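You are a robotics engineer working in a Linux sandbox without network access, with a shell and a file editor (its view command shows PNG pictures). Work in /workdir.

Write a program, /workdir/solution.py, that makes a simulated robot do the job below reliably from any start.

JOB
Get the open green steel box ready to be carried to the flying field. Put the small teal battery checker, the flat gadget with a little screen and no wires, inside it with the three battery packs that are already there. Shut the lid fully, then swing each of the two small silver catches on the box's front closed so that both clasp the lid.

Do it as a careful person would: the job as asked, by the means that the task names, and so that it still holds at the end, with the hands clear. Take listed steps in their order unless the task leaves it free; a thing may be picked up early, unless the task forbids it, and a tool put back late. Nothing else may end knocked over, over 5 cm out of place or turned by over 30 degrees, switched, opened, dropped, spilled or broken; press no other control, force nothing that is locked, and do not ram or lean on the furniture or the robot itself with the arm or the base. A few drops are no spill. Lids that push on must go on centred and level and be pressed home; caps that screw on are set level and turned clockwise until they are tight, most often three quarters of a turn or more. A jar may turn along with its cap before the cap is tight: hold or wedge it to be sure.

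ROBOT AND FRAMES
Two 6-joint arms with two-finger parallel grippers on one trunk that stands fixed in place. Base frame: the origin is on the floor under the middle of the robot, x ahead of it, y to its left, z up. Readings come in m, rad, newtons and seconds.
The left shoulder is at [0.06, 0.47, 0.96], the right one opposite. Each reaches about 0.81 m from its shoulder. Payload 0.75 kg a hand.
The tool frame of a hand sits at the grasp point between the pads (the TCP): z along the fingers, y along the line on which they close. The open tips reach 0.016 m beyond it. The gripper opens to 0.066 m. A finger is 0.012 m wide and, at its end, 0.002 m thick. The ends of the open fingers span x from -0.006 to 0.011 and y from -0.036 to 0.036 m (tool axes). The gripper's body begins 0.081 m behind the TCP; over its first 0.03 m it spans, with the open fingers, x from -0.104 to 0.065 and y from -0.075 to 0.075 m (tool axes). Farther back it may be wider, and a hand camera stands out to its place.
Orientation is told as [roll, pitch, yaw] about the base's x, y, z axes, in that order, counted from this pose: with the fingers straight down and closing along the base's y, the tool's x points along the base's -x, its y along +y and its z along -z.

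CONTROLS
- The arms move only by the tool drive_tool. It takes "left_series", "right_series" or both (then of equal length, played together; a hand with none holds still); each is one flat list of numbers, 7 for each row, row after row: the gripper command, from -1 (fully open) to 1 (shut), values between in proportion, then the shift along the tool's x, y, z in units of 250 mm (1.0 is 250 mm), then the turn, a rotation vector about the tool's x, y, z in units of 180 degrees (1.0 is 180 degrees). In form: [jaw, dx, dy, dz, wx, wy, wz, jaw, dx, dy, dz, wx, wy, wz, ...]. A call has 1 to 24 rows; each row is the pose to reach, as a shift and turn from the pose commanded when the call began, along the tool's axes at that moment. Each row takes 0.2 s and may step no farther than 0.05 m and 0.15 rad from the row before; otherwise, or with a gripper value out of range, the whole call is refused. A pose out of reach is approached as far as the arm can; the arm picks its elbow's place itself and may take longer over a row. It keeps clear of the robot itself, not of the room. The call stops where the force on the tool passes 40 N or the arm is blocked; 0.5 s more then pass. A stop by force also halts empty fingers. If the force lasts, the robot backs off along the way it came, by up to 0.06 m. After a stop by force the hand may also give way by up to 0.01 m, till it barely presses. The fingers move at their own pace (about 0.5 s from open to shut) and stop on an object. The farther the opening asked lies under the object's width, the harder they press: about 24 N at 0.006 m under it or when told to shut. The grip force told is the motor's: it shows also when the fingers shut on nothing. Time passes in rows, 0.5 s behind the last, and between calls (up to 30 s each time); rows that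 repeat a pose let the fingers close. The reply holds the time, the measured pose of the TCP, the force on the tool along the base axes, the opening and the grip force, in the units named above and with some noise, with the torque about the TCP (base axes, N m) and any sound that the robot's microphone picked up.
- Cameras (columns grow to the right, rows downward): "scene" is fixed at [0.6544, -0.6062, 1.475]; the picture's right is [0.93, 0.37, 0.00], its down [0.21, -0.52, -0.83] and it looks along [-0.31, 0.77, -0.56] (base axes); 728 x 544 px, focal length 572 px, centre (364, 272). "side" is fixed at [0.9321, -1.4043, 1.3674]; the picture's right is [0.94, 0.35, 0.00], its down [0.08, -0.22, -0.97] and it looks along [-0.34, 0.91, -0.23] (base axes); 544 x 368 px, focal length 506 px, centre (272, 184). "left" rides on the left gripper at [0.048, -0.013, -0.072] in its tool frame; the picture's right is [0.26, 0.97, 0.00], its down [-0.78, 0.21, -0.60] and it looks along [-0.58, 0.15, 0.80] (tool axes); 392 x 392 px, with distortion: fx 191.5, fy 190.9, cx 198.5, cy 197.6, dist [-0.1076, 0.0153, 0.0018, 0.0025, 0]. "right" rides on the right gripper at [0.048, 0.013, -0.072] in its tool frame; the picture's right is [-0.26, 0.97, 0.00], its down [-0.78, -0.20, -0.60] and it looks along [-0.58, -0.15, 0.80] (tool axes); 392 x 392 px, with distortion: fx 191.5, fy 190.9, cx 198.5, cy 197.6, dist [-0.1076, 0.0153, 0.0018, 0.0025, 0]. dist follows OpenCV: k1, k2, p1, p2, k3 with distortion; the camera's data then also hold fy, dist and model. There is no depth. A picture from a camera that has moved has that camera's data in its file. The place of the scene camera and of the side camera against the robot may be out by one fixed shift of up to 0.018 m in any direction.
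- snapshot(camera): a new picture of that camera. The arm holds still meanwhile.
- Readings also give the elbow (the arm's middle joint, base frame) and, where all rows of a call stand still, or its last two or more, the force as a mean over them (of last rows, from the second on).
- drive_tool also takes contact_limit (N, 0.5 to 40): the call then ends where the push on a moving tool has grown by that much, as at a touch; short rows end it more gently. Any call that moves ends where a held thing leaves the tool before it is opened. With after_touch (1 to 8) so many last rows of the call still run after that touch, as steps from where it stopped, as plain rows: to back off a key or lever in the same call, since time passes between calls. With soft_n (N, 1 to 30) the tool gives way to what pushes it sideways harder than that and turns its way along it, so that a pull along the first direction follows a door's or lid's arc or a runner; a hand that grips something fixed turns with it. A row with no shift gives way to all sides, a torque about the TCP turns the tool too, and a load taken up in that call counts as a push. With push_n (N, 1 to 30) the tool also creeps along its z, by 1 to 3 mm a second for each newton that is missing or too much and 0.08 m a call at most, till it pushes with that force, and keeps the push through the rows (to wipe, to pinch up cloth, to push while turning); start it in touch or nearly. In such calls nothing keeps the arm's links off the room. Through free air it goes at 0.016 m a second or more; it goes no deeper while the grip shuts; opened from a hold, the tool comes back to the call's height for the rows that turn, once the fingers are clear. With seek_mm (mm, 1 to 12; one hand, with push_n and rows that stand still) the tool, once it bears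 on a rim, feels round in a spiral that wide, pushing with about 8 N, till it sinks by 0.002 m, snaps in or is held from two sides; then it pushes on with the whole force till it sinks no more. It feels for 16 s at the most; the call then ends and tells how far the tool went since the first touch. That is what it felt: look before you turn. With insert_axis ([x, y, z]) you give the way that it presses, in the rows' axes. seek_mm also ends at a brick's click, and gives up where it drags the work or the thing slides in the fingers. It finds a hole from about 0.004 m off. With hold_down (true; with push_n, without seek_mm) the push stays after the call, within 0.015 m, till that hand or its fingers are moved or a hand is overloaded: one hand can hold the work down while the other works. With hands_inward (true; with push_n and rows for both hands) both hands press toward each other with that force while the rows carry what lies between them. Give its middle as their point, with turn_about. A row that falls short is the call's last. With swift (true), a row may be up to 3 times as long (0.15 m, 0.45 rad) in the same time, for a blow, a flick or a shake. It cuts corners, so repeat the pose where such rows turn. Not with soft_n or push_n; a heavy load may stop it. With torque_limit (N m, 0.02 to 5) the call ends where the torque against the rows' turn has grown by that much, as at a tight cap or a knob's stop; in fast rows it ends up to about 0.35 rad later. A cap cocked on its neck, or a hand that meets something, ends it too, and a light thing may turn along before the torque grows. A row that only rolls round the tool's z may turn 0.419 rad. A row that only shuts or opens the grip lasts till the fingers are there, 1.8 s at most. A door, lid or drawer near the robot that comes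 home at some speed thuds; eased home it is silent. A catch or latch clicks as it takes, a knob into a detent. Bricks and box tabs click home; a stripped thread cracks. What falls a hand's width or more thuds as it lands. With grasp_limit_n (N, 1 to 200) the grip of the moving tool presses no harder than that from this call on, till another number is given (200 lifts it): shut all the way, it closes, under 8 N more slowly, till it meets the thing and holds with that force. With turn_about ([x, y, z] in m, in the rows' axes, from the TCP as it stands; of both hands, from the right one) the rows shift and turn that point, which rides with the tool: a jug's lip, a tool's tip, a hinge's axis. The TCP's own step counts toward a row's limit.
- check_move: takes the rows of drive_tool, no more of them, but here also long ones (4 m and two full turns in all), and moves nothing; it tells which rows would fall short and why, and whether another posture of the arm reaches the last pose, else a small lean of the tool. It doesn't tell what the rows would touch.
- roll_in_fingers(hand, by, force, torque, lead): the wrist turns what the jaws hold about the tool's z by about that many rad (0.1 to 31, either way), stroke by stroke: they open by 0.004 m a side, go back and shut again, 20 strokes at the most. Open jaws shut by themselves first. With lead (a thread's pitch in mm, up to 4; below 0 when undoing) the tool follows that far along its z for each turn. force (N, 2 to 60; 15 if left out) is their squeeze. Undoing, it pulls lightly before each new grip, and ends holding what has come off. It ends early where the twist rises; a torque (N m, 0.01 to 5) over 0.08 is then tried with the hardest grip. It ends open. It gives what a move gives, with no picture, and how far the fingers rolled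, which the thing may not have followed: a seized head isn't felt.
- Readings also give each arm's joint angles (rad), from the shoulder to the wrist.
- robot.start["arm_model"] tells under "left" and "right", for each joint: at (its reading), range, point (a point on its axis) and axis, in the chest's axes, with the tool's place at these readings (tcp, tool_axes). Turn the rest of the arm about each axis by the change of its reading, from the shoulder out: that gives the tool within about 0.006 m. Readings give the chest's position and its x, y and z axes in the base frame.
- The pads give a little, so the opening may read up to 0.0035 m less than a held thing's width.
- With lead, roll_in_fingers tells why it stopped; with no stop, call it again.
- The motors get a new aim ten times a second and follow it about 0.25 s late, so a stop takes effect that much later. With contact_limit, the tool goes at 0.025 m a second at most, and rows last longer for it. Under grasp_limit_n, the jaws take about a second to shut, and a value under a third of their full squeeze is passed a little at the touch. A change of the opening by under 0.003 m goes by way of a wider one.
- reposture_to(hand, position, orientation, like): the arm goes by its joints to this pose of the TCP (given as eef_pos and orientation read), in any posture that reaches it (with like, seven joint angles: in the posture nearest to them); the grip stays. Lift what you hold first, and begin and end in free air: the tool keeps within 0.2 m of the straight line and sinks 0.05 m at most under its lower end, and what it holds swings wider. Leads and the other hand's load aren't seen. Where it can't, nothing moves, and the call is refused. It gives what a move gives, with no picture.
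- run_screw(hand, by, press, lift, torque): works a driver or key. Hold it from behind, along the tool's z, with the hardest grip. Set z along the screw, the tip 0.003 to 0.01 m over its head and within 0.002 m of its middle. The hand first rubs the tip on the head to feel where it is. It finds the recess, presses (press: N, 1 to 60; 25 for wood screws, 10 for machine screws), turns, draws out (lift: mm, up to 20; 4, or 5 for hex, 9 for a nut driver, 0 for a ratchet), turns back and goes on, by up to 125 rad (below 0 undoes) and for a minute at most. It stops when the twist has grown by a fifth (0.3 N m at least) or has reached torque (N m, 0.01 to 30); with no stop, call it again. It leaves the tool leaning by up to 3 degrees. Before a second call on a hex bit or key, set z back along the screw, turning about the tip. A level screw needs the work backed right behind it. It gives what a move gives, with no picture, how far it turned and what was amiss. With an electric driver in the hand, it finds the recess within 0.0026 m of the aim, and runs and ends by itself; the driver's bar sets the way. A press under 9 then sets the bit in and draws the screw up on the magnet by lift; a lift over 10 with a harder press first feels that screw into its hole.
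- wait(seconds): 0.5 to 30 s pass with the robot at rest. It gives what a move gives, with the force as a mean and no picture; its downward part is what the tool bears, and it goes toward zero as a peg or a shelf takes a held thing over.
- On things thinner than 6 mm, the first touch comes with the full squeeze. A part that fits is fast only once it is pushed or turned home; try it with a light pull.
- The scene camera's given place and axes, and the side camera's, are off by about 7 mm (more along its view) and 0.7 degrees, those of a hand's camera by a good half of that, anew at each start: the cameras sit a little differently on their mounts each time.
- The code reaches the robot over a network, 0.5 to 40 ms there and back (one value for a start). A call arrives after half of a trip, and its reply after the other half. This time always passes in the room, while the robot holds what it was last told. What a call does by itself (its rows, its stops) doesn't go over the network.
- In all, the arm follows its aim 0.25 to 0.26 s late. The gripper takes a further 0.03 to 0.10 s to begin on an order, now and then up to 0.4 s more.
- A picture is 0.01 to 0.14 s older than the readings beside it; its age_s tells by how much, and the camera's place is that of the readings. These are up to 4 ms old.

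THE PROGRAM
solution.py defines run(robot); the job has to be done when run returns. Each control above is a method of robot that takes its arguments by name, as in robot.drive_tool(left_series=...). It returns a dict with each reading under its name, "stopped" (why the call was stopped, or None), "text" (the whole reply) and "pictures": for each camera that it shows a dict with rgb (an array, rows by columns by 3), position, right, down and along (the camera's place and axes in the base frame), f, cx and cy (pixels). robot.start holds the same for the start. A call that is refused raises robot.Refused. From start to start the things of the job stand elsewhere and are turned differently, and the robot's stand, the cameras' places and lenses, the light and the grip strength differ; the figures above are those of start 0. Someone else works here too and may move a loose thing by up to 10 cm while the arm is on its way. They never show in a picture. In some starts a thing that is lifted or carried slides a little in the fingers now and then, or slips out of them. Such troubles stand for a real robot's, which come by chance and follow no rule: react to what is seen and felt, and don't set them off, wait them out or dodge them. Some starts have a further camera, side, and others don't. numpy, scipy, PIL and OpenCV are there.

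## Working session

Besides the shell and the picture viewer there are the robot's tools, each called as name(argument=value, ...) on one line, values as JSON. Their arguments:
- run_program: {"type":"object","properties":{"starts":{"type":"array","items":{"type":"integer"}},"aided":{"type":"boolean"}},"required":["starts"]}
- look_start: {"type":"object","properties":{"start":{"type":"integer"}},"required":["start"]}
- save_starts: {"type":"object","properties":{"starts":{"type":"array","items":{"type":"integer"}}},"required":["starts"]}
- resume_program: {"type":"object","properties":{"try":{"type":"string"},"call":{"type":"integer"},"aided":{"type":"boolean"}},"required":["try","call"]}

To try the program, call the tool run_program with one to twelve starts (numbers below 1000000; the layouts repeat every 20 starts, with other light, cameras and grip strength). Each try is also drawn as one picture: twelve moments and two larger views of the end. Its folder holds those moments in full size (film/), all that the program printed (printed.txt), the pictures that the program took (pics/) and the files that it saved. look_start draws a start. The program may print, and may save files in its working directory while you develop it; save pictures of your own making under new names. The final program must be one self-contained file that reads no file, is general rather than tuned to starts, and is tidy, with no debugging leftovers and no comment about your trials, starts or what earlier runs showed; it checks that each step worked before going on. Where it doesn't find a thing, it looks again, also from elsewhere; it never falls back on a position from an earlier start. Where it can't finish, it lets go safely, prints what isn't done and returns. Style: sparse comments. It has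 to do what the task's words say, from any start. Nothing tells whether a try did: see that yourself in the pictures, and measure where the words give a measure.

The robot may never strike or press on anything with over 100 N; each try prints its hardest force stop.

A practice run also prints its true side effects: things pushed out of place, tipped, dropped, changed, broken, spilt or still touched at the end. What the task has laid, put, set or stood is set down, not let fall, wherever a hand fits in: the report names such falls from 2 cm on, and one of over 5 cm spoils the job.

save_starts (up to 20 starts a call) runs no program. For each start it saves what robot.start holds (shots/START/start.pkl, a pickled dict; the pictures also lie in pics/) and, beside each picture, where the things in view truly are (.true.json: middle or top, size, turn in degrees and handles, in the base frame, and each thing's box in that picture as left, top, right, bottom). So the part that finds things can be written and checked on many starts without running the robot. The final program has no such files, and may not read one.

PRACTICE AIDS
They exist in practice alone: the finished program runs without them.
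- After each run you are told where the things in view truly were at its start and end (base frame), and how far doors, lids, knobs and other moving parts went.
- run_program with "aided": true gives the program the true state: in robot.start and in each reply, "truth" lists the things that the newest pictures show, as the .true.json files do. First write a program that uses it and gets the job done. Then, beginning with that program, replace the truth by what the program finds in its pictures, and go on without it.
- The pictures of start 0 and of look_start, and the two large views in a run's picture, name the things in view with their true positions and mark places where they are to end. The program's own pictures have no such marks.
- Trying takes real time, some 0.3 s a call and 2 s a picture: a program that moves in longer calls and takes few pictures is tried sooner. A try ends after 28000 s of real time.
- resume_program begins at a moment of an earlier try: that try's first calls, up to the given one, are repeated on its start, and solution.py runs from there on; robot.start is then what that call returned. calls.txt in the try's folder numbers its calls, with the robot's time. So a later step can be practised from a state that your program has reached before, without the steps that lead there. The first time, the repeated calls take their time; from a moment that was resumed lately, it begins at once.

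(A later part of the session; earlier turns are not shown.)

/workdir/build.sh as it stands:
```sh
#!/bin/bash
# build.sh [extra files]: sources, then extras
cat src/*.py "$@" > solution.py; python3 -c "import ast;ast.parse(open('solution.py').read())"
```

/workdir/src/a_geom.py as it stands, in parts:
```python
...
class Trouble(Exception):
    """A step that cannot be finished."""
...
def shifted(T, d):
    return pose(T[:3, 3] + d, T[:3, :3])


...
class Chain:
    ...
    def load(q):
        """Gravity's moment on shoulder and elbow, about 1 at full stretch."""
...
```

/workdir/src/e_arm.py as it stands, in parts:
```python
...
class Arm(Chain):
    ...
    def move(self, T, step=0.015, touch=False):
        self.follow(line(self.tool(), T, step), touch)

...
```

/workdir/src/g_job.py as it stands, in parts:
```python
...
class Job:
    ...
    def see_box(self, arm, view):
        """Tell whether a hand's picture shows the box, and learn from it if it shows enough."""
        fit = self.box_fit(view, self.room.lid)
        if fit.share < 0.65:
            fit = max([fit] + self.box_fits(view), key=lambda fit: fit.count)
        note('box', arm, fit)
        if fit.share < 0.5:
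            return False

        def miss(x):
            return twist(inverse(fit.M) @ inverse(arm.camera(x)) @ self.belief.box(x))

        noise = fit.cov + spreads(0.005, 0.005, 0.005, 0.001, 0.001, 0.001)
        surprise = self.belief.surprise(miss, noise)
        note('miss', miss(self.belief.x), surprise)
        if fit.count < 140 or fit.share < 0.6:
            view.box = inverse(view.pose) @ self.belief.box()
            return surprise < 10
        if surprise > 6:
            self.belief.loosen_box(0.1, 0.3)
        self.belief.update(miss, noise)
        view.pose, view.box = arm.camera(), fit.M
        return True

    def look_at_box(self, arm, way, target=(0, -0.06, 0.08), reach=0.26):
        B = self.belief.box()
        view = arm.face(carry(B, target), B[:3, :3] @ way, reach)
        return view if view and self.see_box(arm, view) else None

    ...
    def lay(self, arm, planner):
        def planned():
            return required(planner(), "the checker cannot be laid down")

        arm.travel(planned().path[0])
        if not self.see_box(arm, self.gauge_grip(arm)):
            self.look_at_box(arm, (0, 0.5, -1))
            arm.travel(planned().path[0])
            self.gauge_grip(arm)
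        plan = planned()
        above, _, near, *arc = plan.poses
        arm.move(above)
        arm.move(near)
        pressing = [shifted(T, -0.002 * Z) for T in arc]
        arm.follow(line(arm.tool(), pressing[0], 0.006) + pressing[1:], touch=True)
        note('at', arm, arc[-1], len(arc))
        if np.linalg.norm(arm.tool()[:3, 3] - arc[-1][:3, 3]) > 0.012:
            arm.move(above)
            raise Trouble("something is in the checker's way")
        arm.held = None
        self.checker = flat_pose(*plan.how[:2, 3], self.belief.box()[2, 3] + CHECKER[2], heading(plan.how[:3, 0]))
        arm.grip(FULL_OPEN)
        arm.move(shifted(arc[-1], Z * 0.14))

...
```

run_program(starts=[44,45,49], aided=true)

```text
start 44: the program ran to its end; ended at 267 s after 125 calls; force stops 3, the hardest at 40 N; side effects: none; picture: runs/032_start44/film.png
truly, at the start (base frame, m): battery checker middle [0.677, -0.236, 0.761], turned -144.0 degrees; battery safety box middle [0.427, 0.11, 0.805], turned -39.0 degrees; safety box lid middle [0.502, 0.202, 0.952], turned to 105.0 degrees (shut 0.0, open 105.0); left box catch middle [0.292, 0.092, 0.823], turned to 60.0 degrees (shut 0.0, open 60.0); right box catch middle [0.437, -0.026, 0.823], turned to 60.0 degrees (shut 0.0, open 60.0); battery pack middle [0.36, 0.143, 0.77], turned -38.0 degrees; battery pack middle [0.381, 0.179, 0.765], turned -39.0 degrees; battery pack middle [0.402, 0.214, 0.765], turned -40.0 degrees; red battery wire middle [0.417, 0.092, 0.761]; black battery wire middle [0.423, 0.1, 0.761]; red battery wire middle [0.43, 0.132, 0.761]; black battery wire middle [0.437, 0.14, 0.761]; red battery wire middle [0.447, 0.17, 0.761]; black battery wire middle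 [0.453, 0.178, 0.761]; orange pack's plug middle [0.455, 0.069, 0.757], turned -128.0 degrees
truly, at the end (base frame, m): battery checker middle [0.504, 0.012, 0.764], turned 47.0 degrees; battery safety box middle [0.431, 0.089, 0.805], turned -45.0 degrees; safety box lid middle [0.515, 0.172, 0.952], turned to 105.0 degrees (shut 0.0, open 105.0); left box catch middle [0.295, 0.085, 0.823], turned to 60.0 degrees (shut 0.0, open 60.0); right box catch middle [0.427, -0.047, 0.823], turned to 60.0 degrees (shut 0.0, open 60.0); yellow propeller middle [0.415, 0.57, 0.784], turned -45.0 degrees; rear right motor middle [0.427, 0.565, 0.772], turned to -0.0 degrees (shut 0.0, open 360.0); front battery strap middle [0.505, 0.621, 0.796], turned to 0.0 degrees (shut -20.0, open 20.0); pink propeller middle [0.543, 0.516, 0.784], turned -45.0 degrees; rear battery strap middle [0.48, 0.65, 0.786], turned to 0.0 degrees (shut -20.0, open 20.0); front right motor middle [0.554, 0.527, 0.772], turned to -0.0 degrees (shut 0.0, open 360.0); carton lid middle [0.296, 0.793, 0.844], turned to -0.0 degrees (shut 0.0, open 150.0)
truly, parts that move: safety box lid turns from 0 (shut) to 105 (open) degrees: 105 at the start, 105 to 105 on the way, 105 at the end; left box catch turns from 0 (shut) to 60 (open) degrees: 60 at the start, 60 to 60 on the way, 60 at the end; right box catch turns from 0 (shut) to 60 (open) degrees: 60 at the start, 60 to 60 on the way, 60 at the end; rear right motor turns from 0 (shut) to 360 (open) degrees: -0 at the start, -0 to -0 on the way, -0 at the end; front battery strap turns from -20 (shut) to 20 (open) degrees: 0 at the start, 0 to 0 on the way, 0 at the end; rear battery strap turns from -20 (shut) to 20 (open) degrees: 0 at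 the start, 0 to 0 on the way, 0 at the end; front right motor turns from 0 (shut) to 360 (open) degrees: -0 at the start, -0 to -0 on the way, -0 at the end; carton lid turns from 0 (shut) to 150 (open) degrees: -0 at the start, -0 to -0 on the way, -0 at the end
Trouble: the checker is not where it was.
Trouble: the taking hand does not see the checker where it should be.
Trouble: something is in the checker's way.
Trouble: something is in the checker's way.
Trouble: something is in the checker's way.
Trouble: something is in the checker's way.
The checker is in the box; lid and catches are shut.

start 45: the program ran to its end; ended at 194 s after 80 calls; force stops 0; side effects: none; picture: runs/032_start45/film.png
truly, at the start (base frame, m): battery checker middle [0.632, -0.257, 0.761], turned 85.0 degrees; battery safety box middle [0.402, 0.144, 0.805], turned -37.0 degrees; safety box lid middle [0.473, 0.238, 0.952], turned to 105.0 degrees (shut 0.0, open 105.0); left box catch middle [0.268, 0.119, 0.823], turned to 60.0 degrees (shut 0.0, open 60.0); right box catch middle [0.418, 0.008, 0.823], turned to 60.0 degrees (shut 0.0, open 60.0); battery pack middle [0.334, 0.173, 0.77], turned -36.0 degrees; battery pack middle [0.353, 0.21, 0.765], turned -37.0 degrees; battery pack middle [0.373, 0.246, 0.765], turned -38.0 degrees; red battery wire middle [0.405, 0.165, 0.761]; black battery wire middle [0.411, 0.174, 0.761]; red battery wire middle [0.393, 0.125, 0.761]; black battery wire middle [0.399, 0.133, 0.761]; red battery wire middle [0.419, 0.204, 0.761]; black battery wire middle [0.426, 0.212, 0.761]; purple pack's plug middle [0.443, 0.143, 0.757], turned -127.0 degrees; green pack's plug middle [0.458, 0.181, 0.757], turned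 -128.0 degrees
truly, at the end (base frame, m): battery checker middle [0.487, 0.084, 0.764], turned -126.0 degrees; battery safety box middle [0.402, 0.144, 0.805], turned -37.0 degrees; safety box lid middle [0.473, 0.238, 0.952], turned to 105.0 degrees (shut 0.0, open 105.0); left box catch middle [0.268, 0.119, 0.823], turned to 60.0 degrees (shut 0.0, open 60.0); right box catch middle [0.418, 0.008, 0.823], turned to 60.0 degrees (shut 0.0, open 60.0); front battery strap middle [0.47, 0.585, 0.796], turned to 0.0 degrees (shut -20.0, open 20.0); rear battery strap middle [0.444, 0.615, 0.786], turned to 0.0 degrees (shut -20.0, open 20.0); front right motor middle [0.519, 0.492, 0.772], turned to -0.0 degrees (shut 0.0, open 360.0); carton lid middle [0.261, 0.758, 0.844], turned to -0.0 degrees (shut 0.0, open 150.0); racing drone middle [0.459, 0.602, 0.782], turned 73.0 degrees; purple propeller middle [0.453, 0.694, 0.784], turned -45.0 degrees; battery pack middle [0.373, 0.246, 0.765], turned -38.0 degrees
truly, parts that move: safety box lid turns from 0 (shut) to 105 (open) degrees: 105 at the start, 105 to 105 on the way, 105 at the end; left box catch turns from 0 (shut) to 60 (open) degrees: 60 at the start, 60 to 60 on the way, 60 at the end; right box catch turns from 0 (shut) to 60 (open) degrees: 60 at the start, 60 to 60 on the way, 60 at the end; rear right motor turns from 0 (shut) to 360 (open) degrees: -0 at the start, -0 to -0 on the way, -0 at the end; front battery strap turns from -20 (shut) to 20 (open) degrees: 0 at the start, 0 to 0 on the way, 0 at the end; rear battery strap turns from -20 (shut) to 20 (open) degrees: 0 at the start, 0 to 0 on the way, 0 at the end; front right motor turns from 0 (shut) to 360 (open) degrees: -0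 at the start, -0 to -0 on the way, -0 at the end; carton lid turns from 0 (shut) to 150 (open) degrees: -0 at the start, -0 to -0 on the way, -0 at the end
Trouble: something is in the checker's way.
The checker is in the box; lid and catches are shut.

start 49: the program ran to its end; ended at 414 s after 195 calls; force stops 1, the hardest at 40 N; side effects: checker is still touched; picture: runs/032_start49/film.png
truly, at the start (base frame, m): battery checker middle [0.654, -0.161, 0.761], turned -123.0 degrees; battery safety box middle [0.424, 0.163, 0.805], turned -47.0 degrees; safety box lid middle [0.51, 0.244, 0.952], turned to 105.0 degrees (shut 0.0, open 105.0); left box catch middle [0.287, 0.163, 0.823], turned to 60.0 degrees (shut 0.0, open 60.0); right box catch middle [0.415, 0.027, 0.823], turned to 60.0 degrees (shut 0.0, open 60.0); battery pack middle [0.361, 0.205, 0.77], turned -46.0 degrees; battery pack middle [0.387, 0.237, 0.765], turned -47.0 degrees; red battery wire middle [0.411, 0.146, 0.761]; black battery wire middle [0.418, 0.154, 0.761]; red battery wire middle [0.43, 0.184, 0.761]; battery pack middle [0.413, 0.27, 0.765], turned -48.0 degrees; black battery wire middle [0.437, 0.191, 0.761]; red battery wire middle [0.451, 0.22, 0.761]; orange pack's plug middle [0.446, 0.118, 0.757], turned -136.0 degrees
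truly, at the end (base frame, m): battery checker middle [0.513, 0.055, 0.921], turned 37.0 degrees; battery safety box middle [0.433, 0.154, 0.805], turned -46.0 degrees; safety box lid middle [0.518, 0.236, 0.952], turned to 105.0 degrees (shut 0.0, open 105.0); left box catch middle [0.297, 0.153, 0.823], turned to 60.0 degrees (shut 0.0, open 60.0); right box catch middle [0.426, 0.018, 0.823], turned to 60.0 degrees (shut 0.0, open 60.0); black battery wire middle [0.467, 0.218, 0.761]; battery pack middle [0.37, 0.195, 0.77], turned -45.0 degrees; throttle stick middle [0.72, 0.158, 0.802], turned to -25.0 degrees (shut -25.0, open 25.0); battery pack middle [0.395, 0.228, 0.765], turned -46.0 degrees; throttle stick gimbal middle [0.726, 0.165, 0.786], turned to -0.0 degrees (shut -22.0, open 22.0); battery pack middle [0.421, 0.261, 0.765], turned -47.0 degrees; steel parts dish middle [0.658, 0.226, 0.759], turned -45.0 degrees; radio controller middle [0.767, 0.146, 0.769], turned -39.0 degrees; pitch stick middle [0.794, 0.109, 0.804], turned to 0.0 degrees (shut -25.0, open 25.0); pitch stick gimbal middle [0.794, 0.109, 0.786], turned to -0.0 degrees (shut -22.0, open 22.0); battery pack middle [0.831, 0.032, 0.764], turned 41.0 degrees
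truly, parts that move: safety box lid turns from 0 (shut) to 105 (open) degrees: 105 at the start, 105 to 105 on the way, 105 at the end; left box catch turns from 0 (shut) to 60 (open) degrees: 60 at the start, 60 to 60 on the way, 60 at the end; right box catch turns from 0 (shut) to 60 (open) degrees: 60 at the start, 60 to 60 on the way, 60 at the end; rear right motor turns from 0 (shut) to 360 (open) degrees: -0 at the start, -0 to -0 on the way, -0 at the end; front battery strap turns from -20 (shut) to 20 (open) degrees: 0 at the start, 0 to 0 on the way, 0 at the end; rear battery strap turns from -20 (shut) to 20 (open) degrees: 0 at the start, 0 to 0 on the way, 0 at the end; front right motor turns from 0 (shut) to 360 (open) degrees: -0 at the start, -0 to -0 on the way, -0 at the end; carton lid turns from 0 (shut) to 150 (open) degrees: -0 at the start, -0 to -0 on the way, -0 at the end
Trouble: the checker is not where it was.
Trouble: something is in the checker's way.
Trouble: something is in the checker's way.
Trouble: something is in the checker's way.
Trouble: something is in the checker's way.
Trouble: something is in the checker's way.
Trouble: something is in the checker's way.
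Trouble: something is in the checker's way.
Trouble: something is in the checker's way.
Trouble: something is in the checker's way.
Trouble: something is in the checker's way.
Trouble: something is in the checker's way.
Trouble: something is in the checker's way.
Trouble: something is in the checker's way.
Trouble: something is in the checker's way.
Trouble: something is in the checker's way.
Trouble: something is in the checker's way.
Trouble: something is in the checker's way.
Trouble: something is in the checker's way.
Trouble: something is in the checker's way.
Trouble: something is in the checker's way.
Trouble: something is in the checker's way.
Trouble: something is in the checker's way.
Trouble: something is in the checker's way.
Trouble: something is in the checker's way.
Not done: putting the checker into the box; shutting the lid; closing the left catch; closing the right catch; taking the hands away.
```

```bash
cd /workdir && for r in runs/032*; do sed -n '/handover/,$p' $r/notes.txt | grep -v " box \|miss \[\|lying"  | cut -c1-200; echo; done
```

```text
[53] handover ('1.0', array([ 46.6,   0.0, 173.9]))
[57] held 0.80 120 [427.8  25.9 912.9] yaw 105 change [  4.4 -67.9  -4.3  -0.8   1.0  -1.1] ([0.424, 0.031, 0.919], 16.0, 2)
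[66] POKED 82
[68] held 0.88 45 [434.5  -1.2 883.2] yaw 131 change [  37.6 1444.3   63.5  -29.5    0.1  -28.1] ([0.429, 0.007, 0.883], 21.0, 81)
[69] held 0.95 83 [434.5   0.8 876.7] yaw 120 change [ -42.6 1439.7   77.6  -26.7    1.3  -29.9] ([0.429, 0.007, 0.883], 21.0, 81)
[69] trouble the taking hand does not see the checker where it should be
[69] handover ('2.5', array([ 46.6,   0.0, 173.9]))
[71] held 0.96 66 [493.5 -19.3 968.5] yaw 88 change [ -8.1   0.7 -30.5   2.8   0.5  -0.2] ([0.488, -0.022, 0.976], 4.0, 22)
[73] held 0.98 45 [491.1 -29.4 975.0] yaw 92 change [  5.9  48.8  59.4 -11.7   2.0   2.7] ([0.488, -0.022, 0.977], 4.0, 22)
[74] at left [-2.7 -0.8  6.1 -0.2 -0.1  0.8] [3.6, -0.8, 5.4]
[75] held 0.93 50 [490.7 -28.3 976.2] yaw 90 change [ 16.5  25.4  33.5 -11.1   2.4   4.2] ([0.488, -0.022, 0.977], 4.0, 22)
[76] at left [ 2.1  0.8 -3.2  0.7 -1.1  0.3] [-20.4, 17.0, -2.6]
[77] gripped left 0.0434 32.7
[81] held 0.96 88 [490.6 -30.9 974.8] yaw -87 change [36.6  2.5 53.2  0.7 -0.2 -0.2] ([0.487, -0.023, 0.976], 4.0, 22)
[83] held 0.92 86 [511.4  39.2 901.6] yaw -36 change [ 9.8 57.3 20.4 -1.4  0.9 -0.9] ([0.506, 0.042, 0.905], 54.0, 1)
[86] stopped in row 9 (left hand): the force on the tool passed its limit at 40 N (the readings are from after the stop); the commanded pose is now the measured one ['stops so far: 1, the hardest at 4
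[86] at left [  2.1 -78.9  26.8 -33.2  -2.6 -26.3] [-0.7, 0.0, -0.3]
[87] None ['stops so far: 1, the hardest at 40 N']
[87] trouble something is in the checker's way
[88] None ['stops so far: 1, the hardest at 40 N']
[89] held 0.88 83 [512.4  38.6 903.4] yaw -35 change [ 1.7  1.3 -1.9  0.1 -0.0 -0.0] ([0.507, 0.042, 0.907], 54.0, 4)
[90] None ['stops so far: 1, the hardest at 40 N']
[91] None ['stops so far: 1, the hardest at 40 N']
[92] stopped in row 9 (left hand): the force on the tool passed its limit at 40 N (the readings are from after the stop); the commanded pose is now the measured one ['stops so far: 2, the hardest at 4
[92] at left [  0.1 -74.5  25.2 -32.8  -2.7 -26.2] [-0.8, 1.2, -0.3]
[93] None ['stops so far: 2, the hardest at 40 N']
[93] trouble something is in the checker's way
[94] None ['stops so far: 2, the hardest at 40 N']
[95] held 0.99 93 [512.8  38.3 904.6] yaw -37 change [-14.3 -43.7 -17.3   0.3  -0.5   0.8] ([0.507, 0.042, 0.907], 53.0, 4)
[96] None ['stops so far: 2, the hardest at 40 N']
[97] None ['stops so far: 2, the hardest at 40 N']
[98] None ['stops so far: 2, the hardest at 40 N']
[98] at left [ -1.0 -66.5   6.4 -29.2  -1.4 -25.7] [-13.6, 9.9, 34.8]
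[99] None ['stops so far: 2, the hardest at 40 N']
[99] trouble something is in the checker's way
[100] None ['stops so far: 2, the hardest at 40 N']
[101] held 0.89 82 [512.4  40.0 904.7] yaw -36 change [ 7.0 48.2  8.3 -0.9  0.3 -0.5] ([0.507, 0.043, 0.908], 54.0, 1)
[102] None ['stops so far: 2, the hardest at 40 N']
[103] None ['stops so far: 2, the hardest at 40 N']
[104] stopped in row 7 (left hand): the force on the tool passed its limit at 40 N (the readings are from after the stop); the commanded pose is now the measured one ['stops so far: 3, the hardest at 
[104] at left [  0.8 -56.2  41.6 -30.4  -3.3 -26.1] [10.7, -10.1, 0.2]
[105] None ['stops so far: 3, the hardest at 40 N']
[105] trouble something is in the checker's way
[106] None ['stops so far: 3, the hardest at 40 N']
[107] held 0.98 91 [512.8  37.5 902.5] yaw -36 change [ -7.4 -48.2 -10.8   0.9  -0.4   0.5] ([0.507, 0.041, 0.905], 54.0, 4)
[108] None ['stops so far: 3, the hardest at 40 N']
[109] None ['stops so far: 3, the hardest at 40 N']
[111] None ['stops so far: 3, the hardest at 40 N']
[112] None ['stops so far: 3, the hardest at 40 N']
[113] held 0.95 87 [508.6   9.6 902.5] yaw -43 change [ 4.7 52.0 -0.4 -1.2  0.2 -0.2] ([0.504, 0.013, 0.906], 47.0, 1)
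[114] None ['stops so far: 3, the hardest at 40 N']
[115] None ['stops so far: 3, the hardest at 40 N']
[116] None ['stops so far: 3, the hardest at 40 N']
[116] at left [ 2.0 -8.2  1.3 -2.0 -0.5 -0.1] [-13.6, 13.7, 8.1]
[117] None ['stops so far: 3, the hardest at 40 N']
[118] None ['stops so far: 3, the hardest at 40 N']
[119] None ['stops so far: 3, the hardest at 40 N']
[120] None ['stops so far: 3, the hardest at 40 N']
[121] None ['stops so far: 3, the hardest at 40 N']
[122] None ['stops so far: 3, the hardest at 40 N']
[124] None ['stops so far: 3, the hardest at 40 N']
[125] None ['stops so far: 3, the hardest at 40 N']

[28] handover ('1.8', array([ 54.1,   0.0, 171.7]))
[31] held 0.94 95 [467.7  19.4 920.0] yaw 105 change [ 24.2 122.8   0.4   0.5   0.1   2.9] ([0.47, 0.019, 0.927], -165.0, 3)
[40] POKED 81
[43] held 0.99 71 [474.4  -2.2 899.5] yaw 138 change [  -8.7 1416.2   32.6  -18.8   -0.1  -29.8] ([0.474, 0.005, 0.913], -164.0, 81)
[47] held 1.00 73 [ 667.5 -256.3  913.7] yaw -37 change [  6.3  -1.6 -41.0   0.3  -0.0  -0.4] ([0.674, -0.259, 0.931], 84.0, 79)
[51] held 1.00 73 [ 669.8 -254.9  918.0] yaw 11 change [-0.4 -0.3  4.2  0.3  0.0  0.0] ([0.677, -0.257, 0.936], 85.0, 78)
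[54] at right [ 12.0  68.3  -6.6  38.1  -2.5 -17.5] [4.0, -2.0, 24.8]
[55] trouble something is in the checker's way
[55] handover ('1.3', array([ 15.7,   0.0, 179.3]))
[59] held 1.00 73 [468.5  21.2 917.1] yaw 90 change [-0.7 -2.4 -1.0  0.5 -0.0  0.4] ([0.471, 0.014, 0.933], -180.0, 13)
[61] held 0.89 50 [468.5  12.5 926.4] yaw 91 change [  -1.0 -129.0   15.0  -11.3   -0.0    5.8] ([0.47, 0.014, 0.931], -180.0, 13)
[62] at left [11.4  6.3 -8.7  2.8 -1.8  1.2] [-20.9, 19.1, -6.3]
[63] held 0.90 66 [467.9  12.9 925.8] yaw 90 change [ -25.2 -102.2    4.4  -10.8    0.5    5.3] ([0.47, 0.014, 0.931], -180.0, 13)
[64] at left [-1.2  0.4  7.6 -1.5  1.0  0.1] [5.7, -4.6, 5.9]
[65] gripped left 0.043 33.4
[69] held 0.91 95 [465.7  12.5 919.4] yaw -90 change [-19.0  18.1  -3.4  -0.4   0.6  -1.1] ([0.468, 0.014, 0.925], -180.0, 12)
[71] held 0.88 92 [483.0  85.9 900.2] yaw -34 change [ 2.5 11.5 23.5 -0.4  0.2  0.1] ([0.485, 0.086, 0.906], -126.0, 1)
[74] at left [-0.7  2.5  0.1 -0.5  0.1  0.1] [1.7, -2.0, 7.7]

[31] handover ('1.4', array([ 54.1,   0.0, 171.7]))
[34] held 0.90 114 [471.1  23.4 916.4] yaw 91 change [18.1  1.2 -1.3 -0.0  0.8  0.6] ([0.468, 0.027, 0.922], 1.0, 2)
[36] held 1.00 63 [467.9  20.3 914.2] yaw 90 change [-39.5   9.3  -8.0  -3.0   3.2  -2.3] ([0.467, 0.027, 0.919], 1.0, 2)
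[37] at left [-0.6  3.3 -2.8 -0.1  0.2 -0.8] [1.9, -0.1, 6.2]
[38] held 0.97 83 [467.5  20.0 914.4] yaw 90 change [ -3.9  21.8 -10.2  -3.3   3.7  -2.1] ([0.466, 0.027, 0.919], 1.0, 2)
[39] at left [-7.8 -5.1  2.9 -1.0  2.3  0.2] [-15.6, 12.0, 0.5]
[40] gripped left 0.0428 33.3
[49] POKED 65
[51] held 0.96 104 [469.8  33.8 890.3] yaw -90 change [  31.6 1157.1   -7.7  -13.2    1.2  -17.1] ([0.469, 0.037, 0.893], 1.0, 65)
[53] held 1.00 108 [511.5  68.2 925.0] yaw -48 change [-30.2  -0.1  11.1   1.0   0.9   0.6] ([0.51, 0.072, 0.928], 43.0, 75)
[56] at left [ -4.9 -91.7   5.3 -32.2   0.9 -19.1] [5.6, -5.5, 26.7]
[57] trouble something is in the checker's way
[59] held 0.99 106 [512.5  70.3 927.2] yaw -48 change [-2.4 33.0 -6.0 -0.7 -0.1 -0.4] ([0.511, 0.074, 0.929], 43.0, 76)
[62] at left [ -5.8 -80.0   1.8 -31.1   0.3 -20.0] [5.6, -7.5, 26.0]
[63] trouble something is in the checker's way
[65] held 1.00 105 [514.2  70.2 925.9] yaw -48 change [ 2.6 24.7 -4.1 -0.4 -0.0 -0.4] ([0.513, 0.074, 0.928], 43.0, 78)
[68] at left [-10.4 -78.4  -6.8 -30.0   0.1 -20.6] [7.9, -6.5, 25.1]
[69] trouble something is in the checker's way
[71] held 1.00 105 [514.2  69.2 925.7] yaw -47 change [-2.4 13.8 -3.2 -0.1 -0.0 -0.1] ([0.513, 0.073, 0.928], 43.0, 78)
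[74] at left [-13.8 -76.4  -8.6 -28.4   2.2 -21.4] [8.9, -9.0, 25.8]
[75] trouble something is in the checker's way
[77] held 1.00 105 [515.2  68.7 926.0] yaw -47 change [ -3.8 -11.4  -3.0  -0.2  -0.1   0.2] ([0.514, 0.073, 0.928], 43.0, 78)
[80] at left [ -4.3 -82.1   2.6 -30.3  -0.2 -20.2] [6.7, -6.9, 25.5]
[81] trouble something is in the checker's way
[83] held 1.00 105 [515.6  69.5 926.5] yaw -46 change [-4.2 16.6 -0.9 -0.2 -0.1 -0.2] ([0.515, 0.074, 0.929], 43.0, 79)
[86] at left [ -8.8 -85.2  -2.6 -30.6   1.7 -20.0] [8.2, -7.8, 25.7]
[87] trouble something is in the checker's way
[89] held 1.00 103 [515.1  71.7 923.7] yaw -47 change [ 6.1 35.0 -4.0 -0.6 -0.1 -0.6] ([0.514, 0.075, 0.926], 44.0, 80)
[92] at left [ -4.1 -83.2   0.3 -30.6   1.1 -19.8] [6.9, -6.5, 24.2]
[93] trouble something is in the checker's way
[95] held 1.00 105 [515.7  69.7 925.2] yaw -48 change [ 0.9 39.6  0.8 -0.6  0.0 -0.7] ([0.515, 0.074, 0.927], 44.0, 83)
[98] at left [ -3.1 -79.3  -3.6 -29.2   0.1 -20.4] [6.7, -8.3, 24.1]
[99] trouble something is in the checker's way
[101] held 1.00 104 [518.0  69.5 926.2] yaw -42 change [-3.5 19.0  2.6 -0.2  0.0 -0.3] ([0.517, 0.073, 0.928], 44.0, 84)
[104] at left [ -7.8 -89.1   0.2 -31.3   1.0 -19.2] [7.0, -7.5, 25.0]
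[105] trouble something is in the checker's way
[107] held 1.00 105 [517.2  67.8 926.4] yaw -47 change [-2.3 40.1 -2.0 -0.5 -0.0 -0.6] ([0.517, 0.072, 0.928], 43.0, 86)
[110] at left [-11.3 -79.3  -3.6 -29.6   1.6 -19.2] [10.2, -9.5, 21.7]
[111] trouble something is in the checker's way
[113] held 1.00 104 [517.7  67.2 925.5] yaw -80 change [-3.5 48.5 -3.2 -0.6 -0.1 -0.8] ([0.517, 0.071, 0.927], 44.0, 89)
[116] at left [ -4.0 -83.3  -5.2 -29.4   0.8 -19.0] [8.2, -8.1, 23.2]
[117] trouble something is in the checker's way
[119] held 1.00 105 [520.5  66.8 926.6] yaw 132 change [ 0.2 51.4  1.6 -0.6  0.0 -0.7] ([0.52, 0.071, 0.928], 44.0, 92)
[122] at left [ -5.4 -75.2  -1.0 -27.9   1.9 -19.3] [10.4, -8.8, 22.0]
[123] trouble something is in the checker's way
[125] held 1.00 106 [521.6  63.9 926.5] yaw 131 change [-0.5 34.5  1.4 -0.5 -0.0 -0.7] ([0.521, 0.068, 0.927], 44.0, 94)
[128] at left [ -6.6 -80.3  -3.7 -28.8   1.1 -17.9] [7.7, -7.9, 23.3]
[129] trouble something is in the checker's way
[131] held 1.00 105 [519.5  67.2 923.9] yaw -30 change [ 2.4 43.2  3.9 -0.6  0.0 -0.5] ([0.519, 0.071, 0.925], 44.0, 88)
[134] at left [-12.4 -81.0  -3.0 -35.6   1.5 -19.3] [5.3, -3.9, 23.2]
[135] trouble something is in the checker's way
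[137] held 0.99 105 [508.4  55.5 925.6] yaw 147 change [-4.0 50.4 -4.4 -0.6 -0.0 -0.5] ([0.508, 0.059, 0.926], 36.0, 91)
[140] stopped in row 9 (left hand): the force on the tool passed its limit at 40 N (the readings are from after the stop); the commanded pose is now the measured one ['stops so far: 1, the hardest at 
[140] at left [ -21.4  -85.4   16.9 -114.5    5.0  -33.9] [-3.4, 2.8, -0.1]
[141] None ['stops so far: 1, the hardest at 40 N']
[141] trouble something is in the checker's way
[142] None ['stops so far: 1, the hardest at 40 N']
[143] held 0.98 105 [522.0  62.6 925.4] yaw 149 change [-1.6 -0.6  1.0 -0.1 -0.0 -0.1] ([0.521, 0.067, 0.926], 44.0, 91)
[144] None ['stops so far: 1, the hardest at 40 N']
[145] None ['stops so far: 1, the hardest at 40 N']
[146] None ['stops so far: 1, the hardest at 40 N']
[146] at left [-16.5 -93.6  -8.9 -36.6   1.6 -18.0] [6.7, -5.0, 22.8]
[147] None ['stops so far: 1, the hardest at 40 N']
[147] trouble something is in the checker's way
[148] None ['stops so far: 1, the hardest at 40 N']
[149] held 0.99 107 [509.8  53.0 927.4] yaw 131 change [-3.5 54.2 -4.7 -0.5 -0.0 -0.6] ([0.509, 0.057, 0.928], 37.0, 95)
[150] None ['stops so far: 1, the hardest at 40 N']
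[151] None ['stops so far: 1, the hardest at 40 N']
[152] None ['stops so far: 1, the hardest at 40 N']
[152] at left [-14.5 -84.9 -10.2 -34.5   0.1 -18.9] [7.0, -4.9, 22.8]
[153] None ['stops so far: 1, the hardest at 40 N']
[153] trouble something is in the checker's way
[154] None ['stops so far: 1, the hardest at 40 N']
[155] held 0.99 108 [523.6  64.5 925.9] yaw 136 change [ 0.4 21.9 -1.7 -0.6 -0.1 -0.8] ([0.523, 0.069, 0.926], 44.0, 96)
[156] None ['stops so far: 1, the hardest at 40 N']
[157] None ['stops so far: 1, the hardest at 40 N']
[158] None ['stops so far: 1, the hardest at 40 N']
[158] at left [-10.5 -81.8  -8.9 -33.6  -0.0 -19.2] [4.9, -3.3, 23.9]
[159] None ['stops so far: 1, the hardest at 40 N']
[159] trouble something is in the checker's way
[160] None ['stops so far: 1, the hardest at 40 N']
[161] held 0.97 107 [524.1  63.0 926.5] yaw 133 change [ 2.8 31.1  0.4 -0.4  0.0 -0.4] ([0.524, 0.067, 0.927], 44.0, 98)
[162] None ['stops so far: 1, the hardest at 40 N']
[163] None ['stops so far: 1, the hardest at 40 N']
[164] None ['stops so far: 1, the hardest at 40 N']
[164] at left [-12.3 -88.4  -8.9 -36.5   3.0 -16.6] [5.6, -4.7, 23.9]
[165] None ['stops so far: 1, the hardest at 40 N']
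[165] trouble something is in the checker's way
[166] None ['stops so far: 1, the hardest at 40 N']
[167] held 0.99 112 [523.8  62.9 920.9] yaw 138 change [  0.8  24.5 -10.2  -0.3  -0.0  -0.4] ([0.523, 0.067, 0.921], 44.0, 99)
[168] None ['stops so far: 1, the hardest at 40 N']
[169] None ['stops so far: 1, the hardest at 40 N']
[170] None ['stops so far: 1, the hardest at 40 N']
[170] at left [ -9.8 -82.2 -15.1 -35.9   1.0 -16.8] [4.1, -4.2, 23.6]
[171] None ['stops so far: 1, the hardest at 40 N']
[171] trouble something is in the checker's way
[172] None ['stops so far: 1, the hardest at 40 N']
[173] held 0.97 105 [525.4  63.2 923.2] yaw 132 change [-6.9 39.6  4.2 -0.6 -0.1 -0.8] ([0.525, 0.067, 0.923], 45.0, 101)
[174] None ['stops so far: 1, the hardest at 40 N']
[175] None ['stops so far: 1, the hardest at 40 N']
[176] None ['stops so far: 1, the hardest at 40 N']
[176] at left [-15.5 -88.3 -14.3 -34.9   3.0 -16.6] [5.3, -4.0, 23.7]
[177] None ['stops so far: 1, the hardest at 40 N']
[177] trouble something is in the checker's way
[178] None ['stops so far: 1, the hardest at 40 N']
[179] held 0.92 127 [527.4  60.1 924.3] yaw 133 change [-15.5  63.0   6.1  -0.6  -0.0  -0.0] ([0.527, 0.065, 0.923], 45.0, 103)
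[180] None ['stops so far: 1, the hardest at 40 N']
[181] None ['stops so far: 1, the hardest at 40 N']
[182] None ['stops so far: 1, the hardest at 40 N']
[182] at left [-17.2 -88.4 -17.1 -34.8   3.2 -16.8] [6.3, -4.7, 22.7]
[183] None ['stops so far: 1, the hardest at 40 N']
[183] trouble something is in the checker's way
[184] None ['stops so far: 1, the hardest at 40 N']
[185] held 0.96 135 [527.3  60.2 922.8] yaw 134 change [ 2.3 37.2  5.4 -0.5  0.1 -1.6] ([0.527, 0.065, 0.922], 45.0, 106)
[186] None ['stops so far: 1, the hardest at 40 N']
[187] None ['stops so far: 1, the hardest at 40 N']
[188] None ['stops so far: 1, the hardest at 40 N']
[188] at left [ -7.2 -58.3  -3.7 -29.9   2.0 -11.4] [6.3, -6.9, 16.7]
[189] None ['stops so far: 1, the hardest at 40 N']
[189] trouble something is in the checker's way
[190] None ['stops so far: 1, the hardest at 40 N']
[191] held 0.99 138 [513.4  48.6 924.5] yaw 128 change [  7.9 -10.2  -1.2   0.1   0.1   0.5] ([0.513, 0.053, 0.924], 37.0, 99)
[192] None ['stops so far: 1, the hardest at 40 N']
[193] None ['stops so far: 1, the hardest at 40 N']
[194] None ['stops so far: 1, the hardest at 40 N']
[194] at left [ -7.8 -65.7  -8.3 -31.4   1.7 -10.6] [3.3, -5.3, 18.3]
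[195] None ['stops so far: 1, the hardest at 40 N']
[195] trouble something is in the checker's way
```

```bash
cd /workdir && sed -n '/\[77\] gripped/,/\[113\]/p' runs/032_start44/notes.txt | grep -v "None \['stops" | cut -c1-150; cat dev/tr.py; python3 - <<'E'
import pickle,numpy as np
st,log=pickle.load(open('/workdir/runs/032_start44/log.pkl','rb'));last=None
for i,(n,k,r) in enumerate(log):
    for t in r.get('truth',[]):
        if t['name']=='battery safety box' and (t['centre'],t['yaw'])!=last: last=(t['centre'],t['yaw']);print(i+1,n,last)
E
```

```text
[77] gripped left 0.0434 32.7
[81] held 0.96 88 [490.6 -30.9 974.8] yaw -87 change [36.6  2.5 53.2  0.7 -0.2 -0.2] ([0.487, -0.023, 0.976], 4.0, 22)
[83] held 0.92 86 [511.4  39.2 901.6] yaw -36 change [ 9.8 57.3 20.4 -1.4  0.9 -0.9] ([0.506, 0.042, 0.905], 54.0, 1)
[83] box left 0.66 71
[83]    miss [49.5  4.3 84.1  0.1 15.7  0.5] surprise 9.3
[86] stopped in row 9 (left hand): the force on the tool passed its limit at 40 N (the readings are from after the stop); the commanded pose is now th
[86] at left [  2.1 -78.9  26.8 -33.2  -2.6 -26.3] [-0.7, 0.0, -0.3]
[87] trouble something is in the checker's way
[89] held 0.88 83 [512.4  38.6 903.4] yaw -35 change [ 1.7  1.3 -1.9  0.1 -0.0 -0.0] ([0.507, 0.042, 0.907], 54.0, 4)
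[89] box left 0.71 79
[89]    miss [22.3 -4.0 97.3 -6.5 14.2 -0.6] surprise 8.9
[92] stopped in row 9 (left hand): the force on the tool passed its limit at 40 N (the readings are from after the stop); the commanded pose is now th
[92] at left [  0.1 -74.5  25.2 -32.8  -2.7 -26.2] [-0.8, 1.2, -0.3]
[93] trouble something is in the checker's way
[95] held 0.99 93 [512.8  38.3 904.6] yaw -37 change [-14.3 -43.7 -17.3   0.3  -0.5   0.8] ([0.507, 0.042, 0.907], 53.0, 4)
[95] box left 0.72 82
[95]    miss [ 23.3  -4.2 102.4  -8.7  13.9  -0.4] surprise 9.3
[98] at left [ -1.0 -66.5   6.4 -29.2  -1.4 -25.7] [-13.6, 9.9, 34.8]
[99] trouble something is in the checker's way
[101] held 0.89 82 [512.4  40.0 904.7] yaw -36 change [ 7.0 48.2  8.3 -0.9  0.3 -0.5] ([0.507, 0.043, 0.908], 54.0, 1)
[101] box left 0.70 78
[101]    miss [59.7 21.0 84.5 -6.1 16.2  2.2] surprise 9.5
[104] stopped in row 7 (left hand): the force on the tool passed its limit at 40 N (the readings are from after the stop); the commanded pose is now t
[104] at left [  0.8 -56.2  41.6 -30.4  -3.3 -26.1] [10.7, -10.1, 0.2]
[105] trouble something is in the checker's way
[107] held 0.98 91 [512.8  37.5 902.5] yaw -36 change [ -7.4 -48.2 -10.8   0.9  -0.4   0.5] ([0.507, 0.041, 0.905], 54.0, 4)
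[107] box left 0.66 73
[107]    miss [76.8 19.4 93.1 -7.9 14.9  1.8] surprise 10.8
[110] box left 0.64 195
[110]    miss [  0.4  -1.0 104.8 -17.3  12.2  -0.2] surprise 9.8
[113] held 0.95 87 [508.6   9.6 902.5] yaw -43 change [ 4.7 52.0 -0.4 -1.2  0.2 -0.2] ([0.504, 0.013, 0.906], 47.0, 1)
"""tr RUN first last [thing]: tool and true thing by call"""
from dev.cur import *
run,a,b=sys.argv[1],int(sys.argv[2]),int(sys.argv[3]);name=sys.argv[4] if len(sys.argv)>4 else 'battery checker'
st,log=log_of(run)
for k in range(a,min(b,len(log))+1):
    n,kw,r=log[k-1];t=[(t['centre'],t.get('yaw'),t.get('tilt'),t.get('now')) for t in r.get('truth',[]) if t['name']==name]
    if n=='drive_tool':
        h='left' if 'left_series' in kw else 'right';print(k,r['clock'],h,len(kw[h+'_series'])//7,r[h+'_eef_pos'],r[h+'_gripper_width'],r[h+'_ft_force'],t,r['stopped'] or '')
    else: print(k,kw.get('camera'),t)
1 drive_tool ([0.427, 0.11, 0.805], -39.0)
63 drive_tool ([0.423, 0.097, 0.805], -43.0)
70 drive_tool ([0.421, 0.096, 0.805], -44.0)
86 drive_tool ([0.423, 0.095, 0.805], -44.0)
92 drive_tool ([0.424, 0.093, 0.805], -44.0)
98 drive_tool ([0.427, 0.091, 0.805], -45.0)
104 drive_tool ([0.431, 0.089, 0.805], -45.0)
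```

```bash
cd /workdir && ls runs/032_start44/pics | grep png | tail -22 | tr '\n' ' '; ls runs/032_start44/film
```

```text
050_right.png 059_right.png 063_right.png 065_right.png 070_right.png 076_right.png 078_left.png 087_left.png 089_left.png 090_right.png 093_right.png 095_left.png 097_left.png 104_left.png 107_left.png 114_left.png 120_left.png 127_left.png 134_left.png 138_left.png 141_left.png 153_right.png 00_0s.png
01_23s.png
02_44s.png
03_63s.png
04_83s.png
05_102s.png
06_116s.png
07_136s.png
08_164s.png
09_196s.png
10_233s.png
11_267s.png
```

```bash
cd /workdir && python3 - <<'E'
import glob,re,numpy as np
W=[];S=[]
for f in sorted(glob.glob('runs/01[3-8]*/notes.txt')+glob.glob('runs/02[89]*/notes.txt')+glob.glob('runs/03[01]*/notes.txt')):
    L=open(f).read().split('\n')
    for a,b in zip(L,L[1:]):
        m=re.match(r'\[(\d+)\] box \w+ ([\d.]+) (\d+)',a);s=re.search(r'surprise ([\d.]+)',b)
        if m and s:
            (W if int(m[3])<140 or float(m[2])<.6 else S).append((float(s[1]),f.split('/')[1],m[1],m[2],m[3]))
print(len(W),[w[0] for w in sorted(W)]);print(sorted(W)[-6:]);print(len(S),sorted(S)[-12:])
E
python3 - <<'E'
import sys;sys.path.insert(0,'/workdir')
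from dev.ed import *
sub('g_job.py','return surprise < 10','return surprise < 5')
sub('g_job.py','''            arm.move(above)
            raise Trouble("something''','''            arm.move(above)
            self.look_at_box(arm, (0, 0.5, -1))
            raise Trouble("something''')
sub('g_job.py','pressing = [shifted(T, -0.002 * Z) for T in arc]','pressing = [shifted(T, -Z * (0.002 + 0.002 * k)) for k, T in enumerate(arc[::-1])][::-1]')
E
cat > dev/replay_hook.py <<'E'

_run2=run
def run(robot):
    st,log=_pk.load(open('/workdir/runs/%s/log.pkl'%_FROM[0],'rb'))
    class R:
        start=st;Refused=robot.Refused;k=0
        def __getattr__(s,n):
            def g(**kw):
                if s.k<_FROM[1]:
                    assert log[s.k][0]==n,(s.k,n);s.k+=1;return log[s.k-1][2]
                return getattr(robot,n)(**kw)
            return g
    _run2(R())
E
echo "_FROM=('032_start49',50)" > /tmp/from.py; sed -n 48,54p runs/032_start49/calls.txt | cut -c1-100
echo "Job.persist=(lambda f:lambda s,step,times:f(s,step,min(times,7)))(Job.persist)" >> /tmp/from.py
./build.sh dev/hook.py dev/pivot.py dev/replay_hook.py /tmp/from.py
```

```text
27 [1.0, 1.2, 1.7, 2.0, 2.0, 2.4, 2.4, 2.6, 2.6, 2.8, 2.9, 2.9, 3.2, 3.3, 3.6, 3.7, 4.1, 4.1, 4.3, 5.1, 5.7, 6.0, 6.4, 8.3, 9.9, 30.0, 30.6]
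[(6.0, '013_start2', '44', '0.75', '89'), (6.4, '013_start12', '20', '0.72', '71'), (8.3, '016_start30', '20', '0.68', '69'), (9.9, '014_start9', '42', '0.68', '79'), (30.0, '031_start42', '77', '0.51', '73'), (30.6, '029_start42', '70', '0.69', '74')]
355 [(3.0, '013_start4', '82', '0.89', '252'), (3.1, '013_start3', '12', '0.80', '357'), (3.2, '014_start15', '64', '0.85', '252'), (3.2, '015_start34', '80', '0.94', '270'), (3.2, '015_start37', '78', '0.85', '256'), (3.3, '014_start13', '77', '0.92', '274'), (3.5, '014_start8', '71', '0.82', '240'), (3.9, '015_start37', '82', '0.81', '217'), (4.8, '015_start34', '77', '0.92', '303'), (6.9, '016_start41', '62', '0.92', '275'), (7.2, '018_start41', '60', '0.93', '277'), (7.6, '015_start21', '70', '0.95', '276')]
48 106.5 s drive_tool
49 106.5 s snapshot
50 111.6 s drive_tool
51 111.6 s snapshot
52 115.6 s drive_tool
53 115.6 s snapshot
54 117.1 s drive_tool
```

resume_program(try="032_start49", call=50, aided=true)

```text
start 49: the program ran to its end; ended at 215 s after 39 calls; force stops 0; side effects: none; picture: runs/033_start49/film.png
truly, at the start (base frame, m): battery checker middle [0.654, -0.161, 0.761], turned -123.0 degrees; battery safety box middle [0.424, 0.163, 0.805], turned -47.0 degrees; safety box lid middle [0.51, 0.244, 0.952], turned to 105.0 degrees (shut 0.0, open 105.0); left box catch middle [0.287, 0.163, 0.823], turned to 60.0 degrees (shut 0.0, open 60.0); right box catch middle [0.415, 0.027, 0.823], turned to 60.0 degrees (shut 0.0, open 60.0); battery pack middle [0.361, 0.205, 0.77], turned -46.0 degrees; battery pack middle [0.387, 0.237, 0.765], turned -47.0 degrees; red battery wire middle [0.411, 0.146, 0.761]; black battery wire middle [0.418, 0.154, 0.761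]; red battery wire middle [0.43, 0.184, 0.761]; battery pack middle [0.413, 0.27, 0.765], turned -48.0 degrees; black battery wire middle [0.437, 0.191, 0.761]; red battery wire middle [0.451, 0.22, 0.761]; orange pack's plug middle [0.446, 0.118, 0.757], turned -136.0 degrees
truly, at the end (base frame, m): battery checker middle [0.495, 0.104, 0.764], turned 46.0 degrees; battery safety box middle [0.424, 0.163, 0.805], turned -47.0 degrees; safety box lid middle [0.51, 0.244, 0.952], turned to 105.0 degrees (shut 0.0, open 105.0); left box catch middle [0.287, 0.163, 0.823], turned to 60.0 degrees (shut 0.0, open 60.0); right box catch middle [0.415, 0.027, 0.823], turned to 60.0 degrees (shut 0.0, open 60.0); rear right motor middle [0.427, 0.565, 0.772], turned to -0.0 degrees (shut 0.0, open 360.0); front battery strap middle [0.505, 0.621, 0.796], turned to 0.0 degrees (shut -20.0, open 20.0); pink propeller middle [0.543, 0.516, 0.784], turned -45.0 degrees; rear battery strap middle [0.48, 0.65, 0.786], turned to 0.0 degrees (shut -20.0, open 20.0); battery pack middle [0.413, 0.27, 0.765], turned -48.0 degrees; front right motor middle [0.554, 0.527, 0.772], turned to -0.0 degrees (shut 0.0, open 360.0); carton lid middle [0.296, 0.793, 0.844], turned to -0.0 degrees (shut 0.0, open 150.0)
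truly, parts that move: safety box lid turns from 0 (shut) to 105 (open) degrees: 105 at the start, 105 to 105 on the way, 105 at the end; left box catch turns from 0 (shut) to 60 (open) degrees: 60 at the start, 60 to 60 on the way, 60 at the end; right box catch turns from 0 (shut) to 60 (open) degrees: 60 at the start, 60 to 60 on the way, 60 at the end; rear right motor turns from 0 (shut) to 360 (open) degrees: -0 at the start, -0 to -0 on the way, -0 at the end; front battery strap turns from -20 (shut) to 20 (open) degrees: 0 at the start, 0 to 0 on the way, 0 at the end; rear battery strap turns from -20 (shut) to 20 (open) degrees: 0 at the start, 0 to 0 on the way, 0 at the end; front right motor turns from 0 (shut) to 360 (open) degrees: -0 at the start, -0 to -0 on the way, -0 at the end; carton lid turns from 0 (shut) to 150 (open) degrees: -0 at the start, -0 to -0 on the way, -0 at the end
Trouble: the checker is not where it was.
Trouble: something is in the checker's way.
Trouble: something is in the checker's way.
Trouble: something is in the checker's way.
Not done: putting the checker into the box; shutting the lid; closing the left catch; closing the right catch.
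```

```bash
cd /workdir && sed -n '/POKED/,$p' runs/033_start49/notes.txt | grep -v " box \|miss \[\|lying"  | cut -c1-170
```

```text
[49] POKED 65
[51] held 0.95 103 [469.8  33.1 890.4] yaw -90 change [  29.5 1160.8   -6.8  -12.8    1.2  -17.3] ([0.469, 0.036, 0.893], 1.0, 65)
[53] held 1.00 108 [510.8  69.5 922.7] yaw -49 change [-26.2  -0.1   8.8   0.7   0.9   0.2] ([0.51, 0.073, 0.926], 43.0, 75)
[56] at left [ -2.7 -79.7   5.7 -30.0   0.9 -20.1] [8.5, -8.0, 19.8]
[60] trouble something is in the checker's way
[63] held 1.00 107 [516.4  67.6 930.4] yaw -47 change [ -5.8 -65.5   0.8   0.2   0.0   1.4] ([0.513, 0.071, 0.933], 43.0, 71)
[66] at left [ -9.0 -70.1   5.8 -26.5   0.8 -19.3] [5.7, -5.3, 18.6]
[70] trouble something is in the checker's way
[73] held 0.99 109 [517.1  65.4 930.7] yaw -47 change [   1.1 -155.0   -0.1    0.4    0.1    3.3] ([0.513, 0.069, 0.934], 43.0, 62)
[76] at left [ -9.1 -48.7   4.3 -14.8   1.6 -12.3] [-0.2, -1.7, 11.4]
[80] trouble something is in the checker's way
[83] held 0.97 86 [514.7  66.9 928.5] yaw -59 change [  33.0 -298.2 -149.2    3.2   -2.4    5.5] ([0.511, 0.073, 0.938], 44.0, 37)
[86] at left [ -9.2 -32.2  -0.0  -9.9  -0.2  -5.7] [4.6, -5.7, 6.2]
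```

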